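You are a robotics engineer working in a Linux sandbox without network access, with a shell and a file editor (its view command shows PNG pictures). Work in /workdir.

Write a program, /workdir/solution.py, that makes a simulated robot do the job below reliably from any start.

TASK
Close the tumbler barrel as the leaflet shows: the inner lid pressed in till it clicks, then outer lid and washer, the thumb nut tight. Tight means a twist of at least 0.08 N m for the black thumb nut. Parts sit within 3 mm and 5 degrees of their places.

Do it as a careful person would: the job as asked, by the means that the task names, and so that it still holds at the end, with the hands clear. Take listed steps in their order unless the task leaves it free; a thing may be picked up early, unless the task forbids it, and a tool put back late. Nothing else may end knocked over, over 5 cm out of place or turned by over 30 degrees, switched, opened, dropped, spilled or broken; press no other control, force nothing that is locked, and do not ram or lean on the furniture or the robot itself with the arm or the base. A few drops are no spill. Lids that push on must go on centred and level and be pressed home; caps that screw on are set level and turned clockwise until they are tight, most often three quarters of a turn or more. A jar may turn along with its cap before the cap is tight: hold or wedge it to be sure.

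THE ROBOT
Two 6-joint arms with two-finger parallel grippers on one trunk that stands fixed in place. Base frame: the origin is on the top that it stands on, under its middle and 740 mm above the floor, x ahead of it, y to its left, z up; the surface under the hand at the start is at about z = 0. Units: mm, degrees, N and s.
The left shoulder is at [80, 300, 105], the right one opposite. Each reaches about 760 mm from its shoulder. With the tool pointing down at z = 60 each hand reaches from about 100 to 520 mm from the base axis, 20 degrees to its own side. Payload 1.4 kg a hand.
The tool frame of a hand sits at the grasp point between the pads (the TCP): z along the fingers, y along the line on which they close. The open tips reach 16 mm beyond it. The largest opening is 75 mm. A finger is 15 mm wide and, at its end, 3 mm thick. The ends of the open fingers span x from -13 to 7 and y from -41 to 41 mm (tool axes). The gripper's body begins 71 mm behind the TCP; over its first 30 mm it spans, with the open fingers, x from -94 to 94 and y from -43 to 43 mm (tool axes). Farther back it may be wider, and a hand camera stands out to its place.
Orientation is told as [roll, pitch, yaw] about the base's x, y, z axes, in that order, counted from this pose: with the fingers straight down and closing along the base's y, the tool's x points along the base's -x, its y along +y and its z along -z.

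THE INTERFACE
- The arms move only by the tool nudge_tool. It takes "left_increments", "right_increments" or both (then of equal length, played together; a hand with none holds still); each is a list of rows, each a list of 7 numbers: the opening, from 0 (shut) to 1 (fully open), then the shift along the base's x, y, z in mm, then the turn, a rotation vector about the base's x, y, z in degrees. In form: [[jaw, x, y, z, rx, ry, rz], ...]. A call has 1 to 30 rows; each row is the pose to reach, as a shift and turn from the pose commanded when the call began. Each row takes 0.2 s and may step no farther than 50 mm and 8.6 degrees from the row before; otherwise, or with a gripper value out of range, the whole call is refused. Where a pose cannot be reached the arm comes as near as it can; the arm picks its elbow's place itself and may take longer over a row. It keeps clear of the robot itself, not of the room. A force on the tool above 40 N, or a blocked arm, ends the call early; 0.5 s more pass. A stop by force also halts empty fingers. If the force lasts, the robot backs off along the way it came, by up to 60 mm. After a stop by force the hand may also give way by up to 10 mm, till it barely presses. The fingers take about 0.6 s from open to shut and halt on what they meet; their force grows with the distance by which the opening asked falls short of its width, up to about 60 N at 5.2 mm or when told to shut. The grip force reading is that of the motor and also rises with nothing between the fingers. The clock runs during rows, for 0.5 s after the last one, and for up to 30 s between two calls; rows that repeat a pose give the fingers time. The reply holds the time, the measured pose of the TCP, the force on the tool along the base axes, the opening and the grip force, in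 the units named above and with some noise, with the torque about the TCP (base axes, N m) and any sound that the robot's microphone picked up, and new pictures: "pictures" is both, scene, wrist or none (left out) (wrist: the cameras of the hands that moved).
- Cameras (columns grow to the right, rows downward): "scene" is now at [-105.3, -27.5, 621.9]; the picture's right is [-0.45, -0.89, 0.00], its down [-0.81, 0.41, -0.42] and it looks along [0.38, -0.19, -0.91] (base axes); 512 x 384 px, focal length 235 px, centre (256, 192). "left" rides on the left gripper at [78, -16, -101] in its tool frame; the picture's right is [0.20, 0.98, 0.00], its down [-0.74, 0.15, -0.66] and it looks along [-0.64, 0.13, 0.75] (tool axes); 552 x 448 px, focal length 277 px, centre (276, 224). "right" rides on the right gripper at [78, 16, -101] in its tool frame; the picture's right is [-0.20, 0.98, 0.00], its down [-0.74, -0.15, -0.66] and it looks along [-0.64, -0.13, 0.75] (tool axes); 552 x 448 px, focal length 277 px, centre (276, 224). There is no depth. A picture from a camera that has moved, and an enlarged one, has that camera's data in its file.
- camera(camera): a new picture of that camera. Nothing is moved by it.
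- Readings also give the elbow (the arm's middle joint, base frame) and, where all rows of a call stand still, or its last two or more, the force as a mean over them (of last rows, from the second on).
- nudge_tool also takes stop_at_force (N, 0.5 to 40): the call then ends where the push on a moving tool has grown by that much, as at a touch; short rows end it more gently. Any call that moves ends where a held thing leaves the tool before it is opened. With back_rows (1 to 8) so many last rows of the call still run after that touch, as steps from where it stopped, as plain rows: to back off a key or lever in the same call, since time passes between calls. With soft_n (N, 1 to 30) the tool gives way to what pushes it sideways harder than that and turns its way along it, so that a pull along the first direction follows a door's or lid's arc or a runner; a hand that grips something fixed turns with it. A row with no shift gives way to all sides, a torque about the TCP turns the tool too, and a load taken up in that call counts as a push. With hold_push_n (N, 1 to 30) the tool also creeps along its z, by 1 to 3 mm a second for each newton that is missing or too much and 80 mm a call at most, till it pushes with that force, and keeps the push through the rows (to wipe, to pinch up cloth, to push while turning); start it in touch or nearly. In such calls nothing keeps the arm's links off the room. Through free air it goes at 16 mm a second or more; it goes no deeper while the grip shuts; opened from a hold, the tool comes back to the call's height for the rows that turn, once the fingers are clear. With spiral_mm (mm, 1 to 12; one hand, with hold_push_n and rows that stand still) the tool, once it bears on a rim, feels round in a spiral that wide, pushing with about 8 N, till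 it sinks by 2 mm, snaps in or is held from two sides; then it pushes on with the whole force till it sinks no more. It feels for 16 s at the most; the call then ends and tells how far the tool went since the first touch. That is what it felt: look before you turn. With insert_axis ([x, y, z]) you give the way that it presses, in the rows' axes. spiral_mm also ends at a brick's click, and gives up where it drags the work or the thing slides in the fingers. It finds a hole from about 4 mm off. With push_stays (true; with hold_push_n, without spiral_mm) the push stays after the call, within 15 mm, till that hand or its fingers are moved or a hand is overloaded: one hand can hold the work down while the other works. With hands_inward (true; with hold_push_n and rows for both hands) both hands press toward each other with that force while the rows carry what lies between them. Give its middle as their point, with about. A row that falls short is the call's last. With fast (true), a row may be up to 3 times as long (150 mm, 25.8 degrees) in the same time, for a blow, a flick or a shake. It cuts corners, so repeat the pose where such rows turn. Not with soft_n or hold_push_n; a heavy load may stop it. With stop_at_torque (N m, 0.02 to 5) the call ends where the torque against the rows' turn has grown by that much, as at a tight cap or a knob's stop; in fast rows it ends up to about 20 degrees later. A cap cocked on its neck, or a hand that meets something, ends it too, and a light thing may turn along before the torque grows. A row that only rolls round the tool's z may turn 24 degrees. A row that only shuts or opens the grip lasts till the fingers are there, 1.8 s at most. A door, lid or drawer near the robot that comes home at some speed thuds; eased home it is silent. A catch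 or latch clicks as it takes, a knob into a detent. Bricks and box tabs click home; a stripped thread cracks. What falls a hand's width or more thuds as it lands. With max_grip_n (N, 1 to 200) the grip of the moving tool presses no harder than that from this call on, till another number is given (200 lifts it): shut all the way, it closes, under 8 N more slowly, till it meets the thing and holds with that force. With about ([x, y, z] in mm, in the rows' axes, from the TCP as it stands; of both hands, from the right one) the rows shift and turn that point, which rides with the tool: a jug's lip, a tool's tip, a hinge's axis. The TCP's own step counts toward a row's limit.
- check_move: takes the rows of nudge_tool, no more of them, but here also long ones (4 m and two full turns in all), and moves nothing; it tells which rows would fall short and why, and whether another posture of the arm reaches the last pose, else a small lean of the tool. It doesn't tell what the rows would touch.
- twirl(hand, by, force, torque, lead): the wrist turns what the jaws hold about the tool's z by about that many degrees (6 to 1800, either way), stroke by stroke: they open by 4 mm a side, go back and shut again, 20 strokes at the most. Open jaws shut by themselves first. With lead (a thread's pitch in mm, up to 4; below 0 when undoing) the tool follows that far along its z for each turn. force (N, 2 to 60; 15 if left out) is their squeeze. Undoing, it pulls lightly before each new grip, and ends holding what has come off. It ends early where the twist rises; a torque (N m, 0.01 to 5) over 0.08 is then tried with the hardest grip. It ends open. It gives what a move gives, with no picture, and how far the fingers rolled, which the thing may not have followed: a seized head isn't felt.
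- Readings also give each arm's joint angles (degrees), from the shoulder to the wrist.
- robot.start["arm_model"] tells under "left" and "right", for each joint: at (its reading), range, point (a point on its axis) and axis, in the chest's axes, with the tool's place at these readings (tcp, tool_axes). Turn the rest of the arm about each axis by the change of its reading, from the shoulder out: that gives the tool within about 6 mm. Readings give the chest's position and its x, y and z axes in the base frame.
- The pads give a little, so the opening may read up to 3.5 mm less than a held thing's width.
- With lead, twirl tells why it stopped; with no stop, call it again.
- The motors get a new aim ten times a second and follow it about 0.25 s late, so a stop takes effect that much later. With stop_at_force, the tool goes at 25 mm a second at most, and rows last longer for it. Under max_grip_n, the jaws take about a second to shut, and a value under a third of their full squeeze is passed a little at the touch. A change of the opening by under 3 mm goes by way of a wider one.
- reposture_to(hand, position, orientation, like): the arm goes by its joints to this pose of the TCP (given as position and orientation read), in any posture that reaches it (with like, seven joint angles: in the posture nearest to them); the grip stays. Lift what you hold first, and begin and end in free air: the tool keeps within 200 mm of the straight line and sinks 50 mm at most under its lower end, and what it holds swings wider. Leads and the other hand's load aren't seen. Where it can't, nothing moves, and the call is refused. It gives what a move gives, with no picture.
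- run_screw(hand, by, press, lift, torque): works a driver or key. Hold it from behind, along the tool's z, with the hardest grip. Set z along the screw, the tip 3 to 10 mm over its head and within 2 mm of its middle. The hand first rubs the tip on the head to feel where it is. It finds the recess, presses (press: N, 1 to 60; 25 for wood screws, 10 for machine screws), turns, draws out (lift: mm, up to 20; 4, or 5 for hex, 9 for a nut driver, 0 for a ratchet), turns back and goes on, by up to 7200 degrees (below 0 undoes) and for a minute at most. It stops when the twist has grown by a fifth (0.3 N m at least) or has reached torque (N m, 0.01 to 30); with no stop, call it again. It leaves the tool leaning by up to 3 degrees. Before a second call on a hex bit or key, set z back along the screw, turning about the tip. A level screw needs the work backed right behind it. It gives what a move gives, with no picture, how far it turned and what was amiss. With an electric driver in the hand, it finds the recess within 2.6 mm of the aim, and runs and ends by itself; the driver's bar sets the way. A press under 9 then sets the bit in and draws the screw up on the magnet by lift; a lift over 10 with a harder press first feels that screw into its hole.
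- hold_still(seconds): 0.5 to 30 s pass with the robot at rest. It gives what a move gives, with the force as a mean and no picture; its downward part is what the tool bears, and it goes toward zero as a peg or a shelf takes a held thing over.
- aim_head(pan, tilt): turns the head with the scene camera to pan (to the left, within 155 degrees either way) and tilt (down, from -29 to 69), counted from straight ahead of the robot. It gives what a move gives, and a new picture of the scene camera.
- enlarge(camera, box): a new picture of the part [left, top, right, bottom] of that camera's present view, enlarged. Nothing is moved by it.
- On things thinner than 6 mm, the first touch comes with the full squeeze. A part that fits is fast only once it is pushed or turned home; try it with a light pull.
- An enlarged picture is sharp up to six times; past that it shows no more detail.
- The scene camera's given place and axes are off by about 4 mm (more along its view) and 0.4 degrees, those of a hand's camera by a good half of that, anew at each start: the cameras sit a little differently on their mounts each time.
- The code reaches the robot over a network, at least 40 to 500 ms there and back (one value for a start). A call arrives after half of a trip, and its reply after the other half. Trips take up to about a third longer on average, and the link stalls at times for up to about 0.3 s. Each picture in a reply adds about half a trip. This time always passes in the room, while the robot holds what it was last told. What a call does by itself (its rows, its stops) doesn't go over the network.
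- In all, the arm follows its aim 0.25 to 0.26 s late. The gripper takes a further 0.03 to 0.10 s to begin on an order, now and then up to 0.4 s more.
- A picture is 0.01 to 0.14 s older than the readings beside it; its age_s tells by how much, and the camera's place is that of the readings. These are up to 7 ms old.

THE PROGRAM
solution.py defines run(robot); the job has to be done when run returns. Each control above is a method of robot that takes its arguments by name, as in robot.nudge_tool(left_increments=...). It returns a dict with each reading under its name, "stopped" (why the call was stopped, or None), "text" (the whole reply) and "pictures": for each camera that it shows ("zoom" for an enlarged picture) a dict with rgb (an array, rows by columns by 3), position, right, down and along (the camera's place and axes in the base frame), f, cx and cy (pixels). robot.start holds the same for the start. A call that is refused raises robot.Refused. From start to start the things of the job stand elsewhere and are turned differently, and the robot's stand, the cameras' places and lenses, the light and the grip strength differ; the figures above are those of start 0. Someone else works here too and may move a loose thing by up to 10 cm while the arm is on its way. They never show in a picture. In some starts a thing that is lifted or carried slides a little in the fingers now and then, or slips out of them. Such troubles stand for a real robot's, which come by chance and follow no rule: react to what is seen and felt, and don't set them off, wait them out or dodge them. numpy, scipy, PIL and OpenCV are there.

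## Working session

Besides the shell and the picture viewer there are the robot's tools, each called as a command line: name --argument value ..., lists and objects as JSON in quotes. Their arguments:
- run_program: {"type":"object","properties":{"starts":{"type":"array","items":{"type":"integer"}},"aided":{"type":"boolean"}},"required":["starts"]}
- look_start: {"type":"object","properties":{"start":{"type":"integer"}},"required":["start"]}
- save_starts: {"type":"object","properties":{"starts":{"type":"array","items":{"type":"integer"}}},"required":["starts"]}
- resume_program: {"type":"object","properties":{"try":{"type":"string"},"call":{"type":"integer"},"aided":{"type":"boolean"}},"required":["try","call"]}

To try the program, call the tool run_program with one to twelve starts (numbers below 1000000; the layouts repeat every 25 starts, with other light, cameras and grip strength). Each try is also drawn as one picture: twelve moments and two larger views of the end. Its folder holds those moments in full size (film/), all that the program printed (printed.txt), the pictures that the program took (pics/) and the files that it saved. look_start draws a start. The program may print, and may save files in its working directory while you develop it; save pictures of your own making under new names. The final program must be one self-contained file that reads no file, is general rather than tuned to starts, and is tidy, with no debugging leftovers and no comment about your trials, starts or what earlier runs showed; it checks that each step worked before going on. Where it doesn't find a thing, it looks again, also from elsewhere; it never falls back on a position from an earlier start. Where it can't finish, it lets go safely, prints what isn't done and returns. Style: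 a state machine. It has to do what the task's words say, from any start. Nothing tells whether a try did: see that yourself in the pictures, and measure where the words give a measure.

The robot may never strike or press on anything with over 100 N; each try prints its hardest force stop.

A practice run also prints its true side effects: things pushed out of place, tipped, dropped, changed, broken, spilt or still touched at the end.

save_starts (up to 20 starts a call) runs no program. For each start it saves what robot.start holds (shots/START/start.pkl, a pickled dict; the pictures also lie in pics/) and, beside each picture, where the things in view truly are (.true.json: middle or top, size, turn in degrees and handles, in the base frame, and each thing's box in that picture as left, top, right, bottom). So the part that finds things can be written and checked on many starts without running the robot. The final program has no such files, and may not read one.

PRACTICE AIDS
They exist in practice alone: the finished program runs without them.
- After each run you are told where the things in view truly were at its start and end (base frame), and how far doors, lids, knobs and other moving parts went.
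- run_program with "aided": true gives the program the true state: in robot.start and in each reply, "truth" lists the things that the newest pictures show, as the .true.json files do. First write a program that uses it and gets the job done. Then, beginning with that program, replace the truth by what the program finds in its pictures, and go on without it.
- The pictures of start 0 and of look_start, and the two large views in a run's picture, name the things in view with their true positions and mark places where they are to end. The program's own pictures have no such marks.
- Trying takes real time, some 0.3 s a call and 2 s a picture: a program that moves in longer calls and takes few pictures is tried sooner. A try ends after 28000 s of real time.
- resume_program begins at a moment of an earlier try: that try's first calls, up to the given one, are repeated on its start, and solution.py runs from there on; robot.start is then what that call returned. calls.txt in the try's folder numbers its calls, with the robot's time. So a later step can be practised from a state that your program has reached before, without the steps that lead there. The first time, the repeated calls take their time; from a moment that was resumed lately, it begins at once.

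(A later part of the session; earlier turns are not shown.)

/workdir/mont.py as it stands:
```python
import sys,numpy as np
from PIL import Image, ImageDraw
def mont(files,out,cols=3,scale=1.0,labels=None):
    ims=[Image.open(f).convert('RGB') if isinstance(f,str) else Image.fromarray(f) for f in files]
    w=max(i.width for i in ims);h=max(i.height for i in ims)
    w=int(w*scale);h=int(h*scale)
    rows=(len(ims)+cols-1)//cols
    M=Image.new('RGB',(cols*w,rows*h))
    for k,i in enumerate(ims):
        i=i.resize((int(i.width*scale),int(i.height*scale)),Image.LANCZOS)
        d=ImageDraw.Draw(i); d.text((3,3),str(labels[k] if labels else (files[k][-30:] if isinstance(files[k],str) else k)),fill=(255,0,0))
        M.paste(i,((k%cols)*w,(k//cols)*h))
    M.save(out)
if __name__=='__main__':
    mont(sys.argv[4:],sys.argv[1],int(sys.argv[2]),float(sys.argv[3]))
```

```bash
cd /workdir && cat src/h_hand.py src/i_job.py devtools.py dev.py
```

```text
# ---------------------------------------------------------------- a hand with its camera

EYE_AXES = {"right": Rotation.from_matrix([[-0.203, 0.9792, 0], [-0.7386, -0.1531, -0.6566],
                                           [-0.6429, -0.1332, 0.7543]]).as_matrix()}
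EYE_AXES["left"] = EYE_AXES["right"] * [[-1, 1, -1], [1, -1, 1], [1, -1, 1]]
EYE_PLACE = {"right": np.array([78.25, 16.2, -100.05]), "left": np.array([78.25, -16.2, -100.05])}
# The finger on the side of +y, from its pad: corners of its body, and edges (from, to, outward) that the camera sees.
FINGER = np.array([(x, y, z) for z, back, thick in ((15, -6, 2.5), (-1, -19, 5.5), (-25, -36, 10), (-62, -80, 17))
                   for x in (back, 6.5) for y in (0, thick)], float)
FINGER_EDGES = np.array([[(-18.4, 0, -1), (-8.8, 0, 10), (-1, -1, 1)], [(-4, 0, 14.9), (4, 0, 14.9), (0, 0, 1)],
                         [(6.5, 7.94, -15), (6.5, 3.56, 8), (0, 1, 0)]])
GOOD_FIT = 0.55


class Hand(Arm):
    """An arm that looks at things with its own camera, and learns the errors of its readings from that."""

    def __init__(self, robot, side, room):
        super().__init__(robot, side, room)
        self.eye = EYE_PLACE[side].copy()
        self.lens = View(robot.start["pictures"][side])
        self.lens.pos, self.lens.axes = EYE_PLACE[side], EYE_AXES[side]
        self.marks = []
        self.ready = False

    def both_fingers(self, points):
        points = points + [0, float(self.read("grip_width")) / 2, 0]
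        return points, points * [1, -1, 1]

    def snap(self, point, radius):
        """An enlarged picture of a ball, all in the tool frame, and the joints at which it was taken."""
        box = self.lens.box(point + EYE_PLACE[self.side] - self.eye, radius)
        if box is None:
            return None, None
        view = View(self.robot.enlarge(camera=self.side, box=box)["pictures"]["zoom"])
        axes = view.axes.T @ EYE_AXES[self.side]
        joints = inverse(self.side, axes, view.pos - axes @ EYE_PLACE[self.side])
        view.pos, view.axes = self.eye, EYE_AXES[self.side]
        return view, joints

    def find_eye(self):
        """Measures where the camera sits on the hand, from the edges of the open fingers."""
        view, _ = self.snap(np.array([-5.0, 0.0, 0.0]), 50)
        view.pos = EYE_PLACE[self.side]
        begin, end, outward = (np.repeat(FINGER_EDGES[:, k], 12, 0) for k in range(3))
        points = begin + (end - begin) * np.tile(np.linspace(0, 1, 12), 3)[:, None]
        points, ahead, outside = (np.vstack(self.both_fingers(points + 0.01 * way)) for way in (0, end - begin, outward))
        scale, kinds = view.scale(points[0]), np.full(len(points), "dark")
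        for span in (7, 6, 5, 4, 3, 2, 1.5, 1, 1):
            pixels = view.project(points)
            normals = (view.project(ahead) - pixels)[:, ::-1] * [1, -1]
            normals *= (np.sign((normals * (view.project(outside) - pixels)).sum(1)) / np.hypot(*normals.T))[:, None]
            offset, strength = find_edges(view, pixels, normals, kinds, span * scale)
            jacobian = np.stack([((view.project(points - 0.01 * e) - pixels) * normals).sum(1) for e in np.eye(3)], 1)
            jacobian, offset, change = jacobian * 100 / scale, offset / scale, np.zeros(3)
            for width in (1, 0.5, 0.3, 0.2):
                w = np.clip(strength / 0.2, 0, 1) / (1 + ((offset - jacobian @ change) / (width * span)) ** 2) ** 2
                change = np.linalg.solve((jacobian.T * w) @ jacobian + 0.01 * np.eye(3), (jacobian.T * w) @ offset)
            view.pos = view.pos + change
        if w.mean() > 0.4 and norm(view.pos - EYE_PLACE[self.side]) < 12:
            self.eye = view.pos
            return True
        return False

    def learn_errors(self):
        """Fits the errors of the readings, so that each part is seen at one place from everywhere."""
        joints, points, directions, doubts = (np.array([mark[k] for mark in self.marks]) for k in range(4))
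        stays = [mark[4] for mark in self.marks]
        groups = [(stay, np.array([s is stay for s in stays])) for stay in dict.fromkeys(stays)]

        def misfit(x):
            axes, tcp = self.pose(joints, USUAL_ERRORS + x * ERROR_SIZES)
            seen = np.hstack([tcp + np.einsum("nij,nj->ni", axes, points),
                              np.degrees(np.einsum("nij,nj->ni", axes[:, :2], directions))])
            parts = [x]
            for stay, rows in groups:
                values = np.vstack([seen[rows], stay.values])
                spread = np.vstack([doubts[rows], stay.doubts])
                parts.append(((values - np.average(values, 0, spread ** -2.0)) / spread).ravel())
            return np.concatenate(parts)

        first = (self.errors - USUAL_ERRORS) / ERROR_SIZES
        self.errors = USUAL_ERRORS + least_squares(misfit, first, loss="soft_l1", f_scale=2).x * ERROR_SIZES

    def look(self, shape, guess, spread, tilt_doubt=10.0, height_doubt=30.0, rises=(0.0,)):
        """Finds a part near the guess. Gives it in the tool frame, with the joints of that moment."""
        local = guess.within(*self.pose())
        view, joints = self.snap(local.at(shape.shoulder * 0.6), np.hypot(shape.radius, shape.shoulder * 0.4) + spread + 2)
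        if view is None:
            return Sighting(local.foot, local.axis), self.joints
        for finger in self.both_fingers(FINGER):
            view.block(finger)
        if self.load is not None and self.load[0] is not shape:
            load, held = self.load
            view.block(np.concatenate([circle(held, load.radius + 0.7, z) for z in (0, load.shoulder)]))
        return locate(view, shape, local, spread, tilt_doubt, height_doubt, rises), joints

    def sight(self, shape, spread):
        """Looks at a part where the room has it, and notes what is seen. Gives the sighting, or None."""
        room = self.room
        guess, stay = room.parts[shape], room.stays[shape]
        rises = (0.0,) if spread < 12 else (-spread / 2, 0.0, spread / 2)
        seen, joints = self.look(shape, guess, spread, 10 if stay.doubts[3] < 1 else 20, 30, rises)
        if seen.support < GOOD_FIT or seen.seen < 0.55:
            return None
        pose = seen.moved(*self.pose(joints))
        if self.ready and norm(pose.at(shape.shoulder) - guess.at(shape.shoulder)) > 10:
            room.put(shape, pose)
        point = seen.at(shape.shoulder)
        off, lean = norm(point - self.eye) * (0.002 + 0.03 / shape.radius), 0.2 + 20 / shape.radius
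        self.marks.append((joints, point, seen.axis, [off, off, off, lean, lean], room.stays[shape]))
        self.learn_errors()
        pose = room.parts[shape] = seen.moved(*self.pose(joints))
        if room.stays[shape].doubts[3] < 1 and shape is not BARREL:
            pose = room.parts[shape] = Sighting(pose.at(shape.shoulder) - UP * shape.shoulder, UP, pose.support)
        return pose

    def in_view(self, joints, shape, pose):
        """Whether the camera would have a free view of a part, for one or many sets of joints."""
        axes, tcp = self.pose(joints)
        rim = np.concatenate([circle(pose, shape.radius, z, 6) for z in (0, shape.shoulder)])
        local = np.einsum("...ji,...kj->...ki", axes, rim - tcp[..., None, :])
        pixels = self.lens.project(local)
        free = self.lens.shows(pixels, 12).all(-1) & (np.linalg.norm(local - self.eye, axis=-1).max(-1) < 380)
        rays = local - self.eye
        rays /= np.linalg.norm(rays, axis=-1, keepdims=True)
        screens = [(np.array([x, y * (self.opening / 2 + 3), z]), r)
                   for x, z, r in ((0, 10, 6), (-8, -5, 13), (-20, -30, 24)) for y in (1, -1)]
        if self.load is not None:
            screens.append((self.load[1].at(self.load[0].shoulder), self.load[0].radius))
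        hidden = np.any([np.linalg.norm(np.cross(rays, p - self.eye), axis=-1) < r for p, r in screens], 0)
        eye, top = (tcp + axes @ self.eye)[..., None, :], pose.at(shape.shoulder + 3)
        line = top + (eye - top) * np.linspace(0.1, 0.8, 8)[:, None]
        steep = (eye - top)[..., 0, :] @ pose.axis > 0.7 * np.linalg.norm(eye - top, axis=-1)[..., 0]
        ignore = (shape, *(s for s, p in self.room.parts.items() if norm((p.foot - pose.foot)[:2]) < 8))
        return free & steep & (hidden.mean(-1) < 0.2) & (self.room.to_things(line, ignore).min(-1) > 0.6 * shape.radius)

    def viewpoint(self, shape, pose, near=None, unlike=()):
        """Joints from which a part is well seen, near the given ones or unlike some others; None if there are none."""
        chance = np.random.default_rng(len(self.marks))
        count = 5000
        axes = (spin(2, chance.uniform(-180, 180, count)) @ spin(1, chance.uniform(-40, 8, count) * chance.random(count))
                @ spin(0, chance.normal(0, 5, count)) @ DOWN)
        sideways = 30 if self.load is None else 40 + 1.6 * self.load[0].radius
        local = chance.uniform([-50, -sideways, 30], [25, sideways, 190], (count, 3))
        joints = self.joints_for(axes, pose.at(shape.shoulder) - np.einsum("nij,nj->ni", axes, local))
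        fits = joint_room(joints) > 2
        joints, local = joints[fits], local[fits]
        if len(joints):
            fits = self.in_view(joints, shape, pose)
            joints, local = joints[fits], local[fits]
        if not len(joints):
            return None
        gap = self.clearance(joints)
        cost = 0.25 * np.linalg.norm(local, axis=1) + 4 * np.maximum(self.margin - gap, 0)
        cost += np.linalg.norm((joints - (self.joints if near is None else near)) * [1, 1, 1, 1, 1, 0.5], axis=1) * (
            0.1 if near is None else 1.0)
        if len(unlike):
            apart = np.linalg.norm((joints[:, None] - np.array(unlike)) * [1, 0.5, 0.5, 1, 1, 1], axis=2).min(1)
            cost -= np.minimum(apart, 90)
        cost[gap < 0.7 * self.margin] = np.inf
        return joints[cost.argmin()] if np.isfinite(cost.min()) else None

    def get_bearings(self):
        """Learns the camera's place and the arm's errors by looking at the large parts from several sides."""
        self.set_opening(FULL_OPENING)
        eye_known, visited, good = self.find_eye(), [], 0
        large = [shape for shape in (BARREL, INNER, OUTER) if shape in self.room.parts]
        large.sort(key=lambda shape: abs(norm(self.room.parts[shape].foot - ARM_AXIS[self.side]) - 280))
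        for shape in large * 3:
            joints = self.viewpoint(shape, self.room.parts[shape], unlike=visited)
            if joints is None:
                continue
            self.travel(joints)
            visited.append(joints)
            eye_known = eye_known or self.find_eye()
            others = [s for s in large if s is not shape and self.in_view(self.joints, s, self.room.parts[s])]
            sighted = [self.sight(s, 15 if len(self.marks) > 1 else 45) for s in [shape] + others[:1] if eye_known]
            good += any(sighted)
            self.margin = (40.0, 30.0, 22.0, 18.0)[good]
            if good == 3:
                self.ready = True
                return
        raise Trouble(f"the {self.side} hand's camera does not find the parts")

    # -- taking and placing

    def rate_stances(self, shape, held, target, yaws, rises, ignore=()):
        """Merit of bringing a part, held like that, to the target at each yaw; -inf where it cannot be done."""
        axes, tcp = stance(held, target, yaws)
        joints = self.joints_for(axes, tcp + np.multiply.outer(rises, target.axis)[:, None])
        opening = shape.grip.width + PLAY
        room = joint_room(joints).min(0)
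        gap = self.clearance(joints, (shape, *ignore), opening, ground=False).min(0)
        tips = np.vstack([(FINGER[:8] + [0, y / 2, 0]) * [1, side, 1] for side in (1, -1) for y in (opening, shape.grip.width)])
        ground = self.room.to_ground(tcp[:, None] + tips @ axes.transpose(0, 2, 1)).min(1)
        merit = (np.minimum(room, 12) + np.minimum(gap, 25) + 4 * np.minimum(ground, 3)
                 - 0.04 * np.abs(joints[0, :, 5]) - 0.1 * np.abs(joints[0, :, 4]))
        return np.where((room > 0) & (gap > 1) & (ground > 0.2), merit, -np.inf)

    def best_yaw(self, shape, held, target, rises, ignore=()):
        """The best yaw for a stance and its merit."""
        yaws = np.arange(-180, 180, 6.0)
        merits = self.rate_stances(shape, held, target, yaws, rises, ignore)
        if shape is WASHER and self.room.on_rib(target) and target.foot[2] < 2 * RIB_TOP:
            askew = np.abs(wrap(2 * (yaws + 90 - self.room.board[2])) / 2)
            merits = np.where(askew < 25, merits - 0.6 * askew, -np.inf)
        return yaws[merits.argmax()], merits.max()

    def grip(self, shape):
        """Shuts the fingers; tells whether they hold something as wide as the part's grip."""
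        self.set_opening(0.0, max_grip_n=shape.grip.force)
        return self.holds(shape)

    def holds(self, shape):
        return -4.5 < self.read("grip_width") - shape.grip.width < 2.5

    def check_load(self, spread=4.0):
        """Measures how the part sits in the fingers."""
        shape, held = self.load
        if self.holds(shape):
            seen, _ = self.look(shape, held.moved(*self.pose()), spread)
            if seen.support > GOOD_FIT:
                self.load = shape, seen
                return seen
        raise Trouble(f"the {shape.name} is not in the hand as it should be")


PLAY = 20.0                             # how much wider than a part the fingers open


def nominal_hold(shape, tilt):
    """A part in the tool frame, when the fingers take it while they lean outward by `tilt`."""
    sin, cos = np.sin(np.radians(tilt)), np.cos(np.radians(tilt))
    axis = np.array([-sin, 0, -cos])
    return Sighting(UP * (TIP - 4) - axis * (shape.grip.tips + 4 * cos + 5 * abs(sin)), axis)


def stance(held, target, yaw):
    """The tool's axes and TCP that put a part, held like that, at the target."""
    axes = swing(UP, target.axis) @ spin(2, yaw) @ swing(DOWN @ held.axis, UP) @ DOWN
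    return axes, target.foot - axes @ held.foot

# ---------------------------------------------------------------- the job

class Job:
    def __init__(self, robot):
        self.robot, self.room = robot, Room()
        self.hands = {side: Hand(robot, side, self.room) for side in ARM_AXIS}

    def head_view(self, pan, tilt):
        """A sharp picture of the work area, with the robot and the leaflet hidden."""
        whole = self.robot.aim_head(pan=pan, tilt=tilt)["pictures"]["scene"]
        view = View(whole)
        pixels = np.clip(view.project(grid([-70, 300, 660], [-550, 340], [0])), 0, view.size)
        tile = np.ceil((np.ptp(pixels, axis=0) / view.size).max() * view.size[0] / 8) * np.array([4, 3])
        corner = np.clip(np.rint((pixels.min(0) + pixels.max(0)) / 2 - tile), 0, view.size - 2 * tile)
        boxes = [[int(x) for x in (*(corner + tile * k), *(corner + tile * (k + 1)))] for k in grid([0, 1], [0, 1])]
        return self.tidied(stitch(whole, [self.robot.enlarge(camera="scene", box=box)["pictures"]["zoom"] for box in boxes])), view

    def tidied(self, view):
        self.room.block_fixtures(view)
        for hand in self.hands.values():
            view.block(balls=np.column_stack(hand.balls(hand.joints)))
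        return view

    def survey(self):
        room = self.room
        view, whole = self.head_view(-15, 60)
        room.board = find_board(view)
        for shape in (BARREL, INNER, OUTER, NUT, WASHER):
            for pose in [p for p in candidates(view, shape) if room.to_fixtures(p.at(10)) > 0][:3]:
                if pose.support < 0.72 or pose.seen < 0.8:
                    box = whole.box(pose.at(shape.shoulder / 2), shape.radius + 35)
                    close = self.tidied(View(self.robot.enlarge(camera="scene", box=box)["pictures"]["zoom"]))
                    pose = locate(close, shape, pose, 25, 0.3 if shape is BARREL else 20, 8)
                if pose.support > GOOD_FIT and pose.seen > 0.5:
                    room.put(shape, room.rested(shape, pose, view.pos), 3.0)
                    view.block(np.concatenate([circle(pose, shape.radius + 2, z) for z in (0, shape.shoulder)]))
                    break

    def pick(self, hand, shape, tilt):
        room, hold, rise = self.room, nominal_hold(shape, tilt), shape.grip.rise
        hand.set_opening(shape.grip.width + PLAY)
        part = room.parts[shape]
        yaw, _ = hand.best_yaw(shape, hold, part, [0, rise])
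        axes, tcp = stance(hold, part, yaw)
        hand.travel(hand.joints_for(axes, tcp + part.axis * rise))
        for height, spread in ((14, 15), (4, 4)):
            part = hand.sight(shape, spread)
            if part is None:
                raise Trouble(f"the {shape.name} is not where it was")
            axes, tcp = stance(hold, part, yaw)
            hand.move(axes, tcp + part.axis * height, 0.25 * height)
        hand.lower(axes, tcp, part.axis)
        hand.ease()
        held = part.within(*hand.pose())
        if not hand.grip(shape):
            raise Trouble(f"the fingers missed the {shape.name}")
        hand.load = shape, held
        del room.parts[shape]
        hand.move(axes, tcp + UP * 35, 4)
        hand.check_load()

import pickle,time,traceback
LOGF=open('log.txt','w'); CALLS=[]; LOOKS=[]; ROB=[None]
np.set_printoptions(precision=2,suppress=True,linewidth=200)
def P(*a): print(f'[{len(CALLS)}]',*a,file=LOGF); LOGF.flush()
class Spy:
    def __init__(s,robot): s._r=robot; s.start=robot.start; s.Refused=robot.Refused; s.truth={}; ROB[0]=s
    def __getattr__(s,n):
        if n.startswith('_'): raise AttributeError(n)
        f=getattr(s._r,n)
        def g(**k):
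            r=f(**k); CALLS.append((n,k,{a:b for a,b in r.items() if a!='pictures'}))
            for o in r.get('truth') or []: s.truth[o['name']]=o
            if r.get('stopped'): P('STOP',r['stopped'][:200])
            if r.get('heard'): P('HEARD',r['heard'])
            return r
        return g
_locate=locate
def locate(view,shape,guess,*a,**k):
    p=_locate(view,shape,guess,*a,**k)
    if view.size[0]<600:
        LOOKS.append(dict(call=len(CALLS),name=shape.name,jpg=cv2.imencode('.png',view.rgb.astype(np.uint8))[1],pos=view.pos,axes=view.axes,f=view.f,centre=view.centre,blocked=np.packbits(view.blocked),guess=(guess.foot,guess.axis),args=a,fit=(p.foot,p.axis,p.support,p.seen)))
        P(' look',len(LOOKS)-1,shape.name,'foot',p.foot,'off',p.foot-guess.foot,f'tilt {angle(p.axis,guess.axis):.1f} sup {p.support:.2f} seen {p.seen:.2f}')
    return p
def dump():
    pickle.dump(dict(calls=CALLS,looks=LOOKS),open('log.pkl','wb'))
def T(name):
    o=ROB[0].truth.get(name); return o and (o['centre'],o['yaw'],o['tilt'],o['foot_top_z'])
import pickle,glob,json,sys,os,time
for f in sorted(glob.glob('/workdir/src/[a-z]_*.py')): exec(compile(open(f).read(),f,'exec'))
from mont import mont
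def draw(view,shape,pose,col=(0,255,0),img=None):
    im=view.rgb.astype(np.uint8).copy() if img is None else img
    _,px,n,k,w,e=edge_points(view,shape,pose,0.7)
    for p in px:
        cv2.circle(im,(int(p[0]*16),int(p[1]*16)),14,col,-1,cv2.LINE_AA,4)
    return im
def loadpic(f):
    p=json.load(open(f.replace('.png','.json'))); p['rgb']=cv2.imread(f)[:,:,::-1].copy(); return p
np.set_printoptions(precision=2,suppress=True,linewidth=170)
def shapes(): return {s.name:s for s in globals().values() if isinstance(s,Shape)}
def lookview(l):
    rgb=cv2.imdecode(l['jpg'],1); v=View(dict(rgb=rgb,position=l['pos'],right=l['axes'][0],down=l['axes'][1],along=l['axes'][2],f=l['f'],cx=l['centre'][0]+.5,cy=l['centre'][1]+.5))
    v.blocked=np.unpackbits(l['blocked'])[:v.blocked.size].reshape(v.blocked.shape); return v
def getlog(run): return pickle.load(open(f'/workdir/runs/{run}/log.pkl','rb'))
```

```bash
cd /workdir && sed -n '/^def run/,$p' runs/011_start3/solution.py | head -150; echo ------; cat exp.py; cat vl.py vc.py show2.py mk.sh; ls runs; ls runs/011_start3
```

```text
def run(robot):
    try: main(Spy(robot))
    except Exception: P(traceback.format_exc()[-900:]); print('EXC')
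    dump()
------
ST={'errors': [0.1277907273553111, 0.425279637359809, 1.0872022752821147, 4.030292582265061, -0.6164930242763416, 1.8011358616598645, -1.3104856073487292, 0.9453912089742557, 0.4013770367048201, -2.6441137079626964], 'eye': [78.41203279666249, 18.841215471173744, -98.03053739140431], 'first': [0.33459278960597555, 25.69133454574421, 73.96339905290029, 81.14296809013328, 0.30605917636539964, -0.4345566263957068], 'held': [[-1.0290089586388103, -0.09141917618953507, 17.4068524445568], [0.028881072079608487, 0.048908071935373804, -0.9983856390068403]], 'B': [122.56839761374451, -42.86680145971741, 0.0], 'yaw': 12.0, 'leaflet': [389.0, 7.5, -50.8], 'strain': [0.7103295174001217, 0.46479225854291495, -4.785473530098048, 0.0, 0.0, 0.0]}

def S(h,t):
    a,p=h.pose(); P(t,'tcp',p,f'roll {h.joints[5]:.0f}','F',h.reading.get(h.side+'_mean force',h.read('ft_force')),'M',h.read('ft_torque'),'w',h.read('grip_width'))
def main(robot):
    room=Room(); room.leaflet=np.array(ST['leaflet'])
    st=dict(robot.start); pic=robot.camera(camera='right')['pictures']; robot.start=dict(st,pictures=pic)
    h=Hand(robot,'right',room); h.errors=np.array(ST['errors']); h.eye=np.array(ST['eye']); h.first_joints=np.array(ST['first']); h.strain=np.array(ST['strain']); h.opening=0
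    held=nominal_hold(NUT,0); held.foot=np.array(ST['held'][0]); tg=held.moved(*h.pose()); tg=Sighting(tg.foot)
    yaws=np.arange(-180,180,7.); m=h.rate_stances(NUT,held,tg,yaws,[0]); P([int(y) for y in yaws[np.isfinite(m)]])
    ok=yaws[np.isfinite(m)]; yaw=12
    def arc(y0,y1,**k):
        ys=np.linspace(y0,y1,int(abs(y1-y0)/7.5)+2)[1:]; a,p,_=forward('right',h.joints_for(*stance(held,tg,np.r_[y0,ys,y1,y1])))
        return h.play([np.r_[p[i]-p[0],turn_vector(a[i]@a[0].T)] for i in range(1,len(p))],**k)
    def TT():
        robot.camera(camera='right'); r=robot.hold_still(seconds=.5); P('   ',T('black thumb nut'),T('tumbler barrel')[:2],T('inner lid')[1],T('outer lid')[1])
    for y in (-15,-35): arc(yaw,y); yaw=y; S(h,'turn')
    TT()
    for stroke in range(5):
        h.ease(); h.set_opening(38); S(h,'open')
        tg=Sighting([*tg.foot[:2],held.moved(*h.pose()).foot[2]])
        arc(yaw,120); yaw=120; h.move(*stance(held,tg,yaw),.7); S(h,'back'); h.set_opening(0,max_grip_n=30); S(h,'grip')
        h.push(-UP*(3 if stroke<2 else 8)); S(h,'push')
        for y in (70,20,-30):
            s=arc(yaw,y,stop_at_torque=0.25); yaw=y; S(h,'turn')
            if s: break
        TT()
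        if s: break
def run(robot):
    try: main(Spy(robot))
    except Exception: P(traceback.format_exc()[-900:]); print('EXC')
    dump()
# vl.py cols scale run:idx,idx ...   (suffix r = raw)
exec(open('dev.py').read())
ims=[];lab=[]
for a in sys.argv[3:]:
    run,idx=a.split(':'); L=getlog(run)['looks']
    for k in idx.split(','):
        raw=k.endswith('r'); l=L[int(k.rstrip('r'))]; v=lookview(l); im=v.rgb.astype(np.uint8)
        if not raw:
            im=draw(v,shapes()[l['name']],Sighting(*l['fit'][:2]))
            cv2.drawContours(im,cv2.findContours(v.blocked,cv2.RETR_LIST,cv2.CHAIN_APPROX_SIMPLE)[0],-1,(0,128,255),1)
        ims.append(im); lab.append(f"{run}:{k} {l['name']} {l['fit'][2]:.2f}")
mont(ims,'v/a.png',int(sys.argv[1]),float(sys.argv[2]),lab)
# vc.py run from to
import pickle,sys,numpy as np
np.set_printoptions(precision=1,suppress=True,linewidth=200)
C=pickle.load(open(f'runs/{sys.argv[1]}/log.pkl','rb'))['calls']
for i in range(int(sys.argv[2]),min(int(sys.argv[3]),len(C))):
    n,k,r=C[i]
    if n in('enlarge','camera','check_move'): continue
    s='left' if 'left_increments' in k or k.get('hand')=='left' else 'right'
    rows=k.get(s+'_increments'); o={a:b for a,b in k.items() if 'incr' not in a}
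    print(i+1,n[:5],s[0],'' if rows is None else f"{len(rows)}x j{rows[-1][0]*75:.0f} {np.array(rows[-1][1:])}",o or '','p',r[s+'_position'],r[s+'_orientation'],'F',r.get(s+'_mean force',r[s+'_ft_force']),'M',r[s+'_ft_torque'],'w',r[s+'_grip_width'],r[s+'_gripper_force'],(r['stopped'] or '')[:60])
import pickle,json,sys,numpy as np
for i in range(40):
    t={}
    for c in ['scene','left','right']:
        for o in json.load(open(f'shots/{i}/pics/000_{c}.true.json'))['things']: t[o['name']]=o
    s=pickle.load(open(f'shots/{i}/start.pkl','rb'))
    f=lambda n:(' '.join('%4d'%v for v in t[n]['centre'])+' t%2d'%t[n]['tilt']) if n in t else '-'*18
    print('%2d'%i,'B',f('tumbler barrel')[:9],'I',f('inner lid'),'O',f('outer lid'),'W',f('brass washer')[:14],'N',f('black thumb nut'),'Bd',f('lid board')[:9],t['lid board']['yaw'],'L',f('tumbler barrel leaflet')[:9],t['tumbler barrel leaflet']['yaw'],'f',s['pictures']['scene']['f'],s['pictures']['right']['f'])
#!/bin/bash
cd /workdir; cat src/[a-z]_*.py "$@" > solution.py
003_start4
004_start3
005_start3
006_start28
006_start3
006_start7
007_start3
008_start4
009_start0
009_start1
009_start10
009_start13
009_start16
009_start19
009_start2
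009_start22
009_start23
009_start4
009_start5
009_start6
010_start14
010_start3
011_start14
011_start3
012_start3
calls.txt
film
film.png
log.pkl
log.txt
pics
printed.txt
solution.py
state.pkl
```

```bash
cd /workdir && python3 show2.py 2>&1 | head -40; cat shots/3/pics/*scene*.true.json | head -c 3000
```

```text
 0 B  117  -50 I  265 -209   31 t 0 O  349 -360   19 t 0 W -------------- N   30 -148    7 t 0 Bd  309 -268 -39.0 L  418    5 -55.0 f 234.8 276.8
 1 B  220  138 I  205    1   31 t 0 O  232 -212   17 t10 W  114  -48   18 N   63  130    7 t 0 Bd  173  -93 -85.0 L  440   52 -95.0 f 201.0 276.8
 2 B  117  -57 I  306 -167   31 t 0 O  406 -384   16 t 8 W -------------- N  288 -466    7 t 0 Bd  321 -279 -43.0 L  372    7 -43.0 f 242.4 276.8
 3 B  126  -47 I  284 -166   31 t 0 O  297 -297   19 t 0 W  227 -254   18 N  432 -414    7 t 0 Bd  300 -266 -57.0 L  386   11 -51.0 f 260.3 276.8
 4 B  175  212 I  242  -51   31 t 0 O  234 -195   19 t 0 W  117  -52   18 N  281   93    7 t 0 Bd  179  -93 -81.0 L  436   63 -89.0 f 221.1 276.8
 5 B  111  -68 I  224 -148   28 t10 O  411 -350   16 t 8 W -------------- N  335 -160    7 t 0 Bd  286 -289 -37.0 L  394    9 -47.0 f 221.5 276.8
 6 B  132  -68 I  320 -273   31 t 0 O  358 -413   18 t11 W  235 -296   18 N  434 -340   16 t 0 Bd  309 -303 -53.0 L  395   17 -41.0 f 263.2 276.8
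 7 B   94  -95 I  318 -208   31 t 0 O  403 -283   19 t 0 W  238 -314   18 N  232 -163    7 t 0 Bd  311 -304 -40.0 L  368   21 -45.0 f 262.4 276.8
 8 B   82  -66 I  298 -161   31 t 0 O  413 -309   19 t 0 W -------------- N  368 -385   16 t 0 Bd  329 -296 -38.0 L  403   14 -38.0 f 193.0 276.8
 9 B  183  -90 I  320 -169   31 t 0 O  326 -329   19 t 0 W -------------- N  304 -431   16 t 0 Bd  306 -295 -46.0 L  370    7 -48.0 f 210.1 276.8
10 B  107  -76 I  308 -236   31 t 0 O  463 -418   15 t 7 W -------------- N ------------------ Bd  309 -369 -49.0 L  368  -50 -42.0 f 210.8 276.8
11 B  124 -107 I  257 -188   31 t 0 O  405 -278   19 t 0 W -------------- N  335 -387   16 t 0 Bd  311 -310 -30.0 L  400   14 -42.0 f 205.8 276.8
12 B  184 -131 I  276 -242   31 t 0 O  403 -383   17 t 9 W  220 -322   18 N  319 -134    7 t 0 Bd  294 -315 -42.0 L  374    8 -47.0 f 258.6 276.8
13 B    9 -151 I  231 -132   31 t 0 O  337 -244   19 t 0 W -------------- N   63   54    7 t 0 Bd  264 -224 -33.0 L  338   63 -50.0 f 197.1 276.8
14 B   89  -88 I  304 -214   31 t 0 O  404 -337   19 t 0 W  226 -313   18 N  321 -400   16 t 0 Bd  300 -305 -41.0 L  379  -25 -46.0 f 261.3 276.8
15 B   90 -127 I  253 -178   31 t 0 O  346 -302   19 t 0 W -------------- N  389 -455    7 t 0 Bd  303 -270 -53.0 L  372  -14 -46.0 f 211.1 276.8
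16 B  214  184 I   71  116   22 t 0 O  209 -234   15 t 8 W  132  -49   18 N  278   59    7 t 0 Bd  188  -97 -88.0 L  419   59 -87.0 f 213.8 276.8
17 B  179  223 I  271   17   30 t15 O  153 -125   19 t 0 W  109  -20   18 N  289  -56    7 t 0 Bd  164  -70 -90.0 L  443   93 -83.0 f 233.8 276.8
18 B  196  -90 I  265 -232   31 t 0 O  436 -370   15 t 7 W -------------- N   24 -127    7 t 0 Bd  299 -311 -52.0 L  382   19 -47.0 f 200.7 276.8
19 B  280  -95 I  487 -119   31 t 0 O  599 -127   19 t 0 W  448 -210   18 N  217 -192    7 t 0 Bd  490 -149 8.0 L  339  135 12.0 f 240.2 276.8
20 B  194  238 I  216   29   31 t 0 O  185 -139   19 t 0 W  122  -33   18 N   71   89    7 t 0 Bd  181  -79 -85.0 L  444   85 -91.0 f 247.5 276.8
21 B  245 -227 I  358 -128   31 t 0 O  568 -103   19 t 0 W  414 -198   18 N  480 -289    7 t 0 Bd  469 -147 -5.0 L  319   96 2.0 f 250.2 276.8
22 B  179 -205 I  316 -158   22 t 0 O  601 -117   19 t 0 W  428 -204   18 N  555 -272   11 t39 Bd  484 -155 -7.0 L  313  115 -2.0 f 230.1 276.8
23 B  198  161 I  204   14   31 t 0 O  201 -186   19 t 0 W -------------- N  124   37    9 t23 Bd  165  -87 -89.0 L  402   94 -94.0 f 200.6 276.8
24 B  117  -67 I  244 -226   31 t 0 O  413 -388   19 t 0 W -------------- N ------------------ Bd  323 -310 -62.0 L  396    3 -43.0 f 205.5 276.8
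25 B  117  -50 I  265 -209   31 t 0 O  349 -360   19 t 0 W  236 -280   18 N   30 -148    7 t 0 Bd  309 -268 -39.0 L  418    5 -55.0 f 256.9 276.8
26 B  220  138 I  205    1   31 t 0 O  232 -212   17 t10 W  114  -48   18 N   63  130    7 t 0 Bd  173  -93 -85.0 L  440   52 -95.0 f 255.4 276.8
27 B  117  -57 I  306 -167   31 t 0 O  406 -384   16 t 8 W  247 -285   18 N  288 -466    7 t 0 Bd  321 -279 -43.0 L  372    7 -43.0 f 259.7 276.8
28 B  126  -47 I  284 -166   31 t 0 O  297 -297   19 t 0 W -------------- N  432 -414    7 t 0 Bd  300 -266 -57.0 L  386   11 -51.0 f 241.9 276.8
29 B  175  212 I  242  -51   31 t 0 O  234 -195   19 t 0 W -------------- N  281   93    7 t 0 Bd  179  -93 -81.0 L  436   63 -89.0 f 208.9 276.8
30 B  111  -68 I  224 -148   28 t10 O  411 -350   16 t 8 W  213 -302   18 N  335 -160    7 t 0 Bd  286 -289 -37.0 L  394    9 -47.0 f 242.9 276.8
31 B  132  -68 I  320 -273   31 t 0 O  358 -413   18 t11 W -------------- N  434 -340   16 t 0 Bd  309 -303 -53.0 L  395   17 -41.0 f 232.1 276.8
32 B   94  -95 I  318 -208   31 t 0 O  403 -283   19 t 0 W -------------- N  232 -163    7 t 0 Bd  311 -304 -40.0 L  368   21 -45.0 f 239.5 276.8
33 B   82  -66 I  298 -161   31 t 0 O  413 -309   19 t 0 W -------------- N  368 -385   16 t 0 Bd  329 -296 -38.0 L  403   14 -38.0 f 222.9 276.8
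34 B  183  -90 I  320 -169   31 t 0 O  326 -329   19 t 0 W -------------- N  304 -431   16 t 0 Bd  306 -295 -46.0 L  370    7 -48.0 f 217.0 276.8
35 B  107  -76 I  308 -236   31 t 0 O  463 -418   15 t 7 W -------------- N ------------------ Bd  309 -369 -49.0 L  368  -50 -42.0 f 205.9 276.8
36 B  124 -107 I  257 -188   31 t 0 O  405 -278   19 t 0 W -------------- N  335 -387   16 t 0 Bd  311 -310 -30.0 L  400   14 -42.0 f 206.4 276.8
37 B  184 -131 I  276 -242   31 t 0 O  403 -383   17 t 9 W -------------- N  319 -134    7 t 0 Bd  294 -315 -42.0 L  374    8 -47.0 f 258.0 276.8
38 B    9 -151 I  231 -132   31 t 0 O  337 -244   19 t 0 W -------------- N   63   54    7 t 0 Bd  264 -224 -33.0 L  338   63 -50.0 f 198.9 276.8
39 B   89  -88 I  304 -214   31 t 0 O  404 -337   19 t 0 W -------------- N  321 -400   16 t 0 Bd  300 -305 -41.0 L  379  -25 -46.0 f 245.1 276.8
{"time_s": 0.0, "things": [{"name": "tumbler barrel", "centre": [126.0, -47.0, 40.0], "size": [84.0, 84.0, 80.0], "yaw": -113.0, "tilt": 0, "foot_top_z": [0.0, 80.0], "box": [204, 239, 243, 285]}, {"name": "outer lid", "centre": [297.0, -297.0, 19.0], "size": [91.0, 91.0, 19.0], "yaw": -64.0, "tilt": 0, "foot_top_z": [9.0, 28.0], "box": [270, 170, 300, 195]}, {"name": "brass washer", "centre": [227.0, -254.0, 18.0], "size": [20.0, 19.0, 2.0], "yaw": 123.0, "tilt": 0, "foot_top_z": [17.0, 19.0], "box": [279, 201, 286, 207]}, {"name": "inner lid", "centre": [284.0, -166.0, 31.0], "size": [73.0, 73.0, 44.0], "yaw": 135.0, "tilt": 0, "foot_top_z": [9.0, 53.0], "box": [233, 189, 259, 211]}, {"name": "black thumb nut", "centre": [432.0, -414.0, 7.0], "size": [28.0, 27.0, 14.0], "yaw": -79.0, "tilt": 0, "foot_top_z": [0.0, 14.0], "box": [293, 138, 301, 146]}, {"name": "lid board", "centre": [300.0, -266.0, 9.0], "size":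 [230.0, 200.0, 17.0], "yaw": -57.0, "tilt": 0, "foot_top_z": [0.0, 17.0], "box": [225, 149, 314, 232]}, {"name": "tumbler barrel leaflet", "centre": [386.0, 11.0, 133.0], "size": [420.0, 193.0, 265.0], "yaw": -51.0, "tilt": 0, "foot_top_z": [0.0, 265.0], "box": [43, 70, 240, 274]}, {"name": "purple display cloth", "centre": [769.0, -435.0, 16.0], "corners": [[711.0, -484.0, 1.0], [823.0, -519.0, 1.0], [832.0, -357.0, 9.0], [762.0, -341.0, 1.0]], "top_z": 53.0, "own_corners": [[742.0, -444.0, 1.0], [823.0, -519.0, 1.0], [773.0, -512.0, 3.0], [800.0, -359.0, 1.0]], "lies_open": 0.31, "box": [237, 79, 282, 96]}, {"name": "yellow dusting cloth", "centre": [654.0, -635.0, 21.0], "corners": [[571.0, -598.0, 4.0], [696.0, -710.0, 5.0], [713.0, -610.0, 22.0], [579.0, -561.0, 1.0]], "top_z": 55.0, "own_corners": [[682.0, -577.0, 1.0], [717.0, -674.0, 1.0], [644.0, -680.0, 1.0], [579.0, -561.0, 1.0]], "lies_open": 0.22, "box": [321, 84, 329, 91]}]}
```

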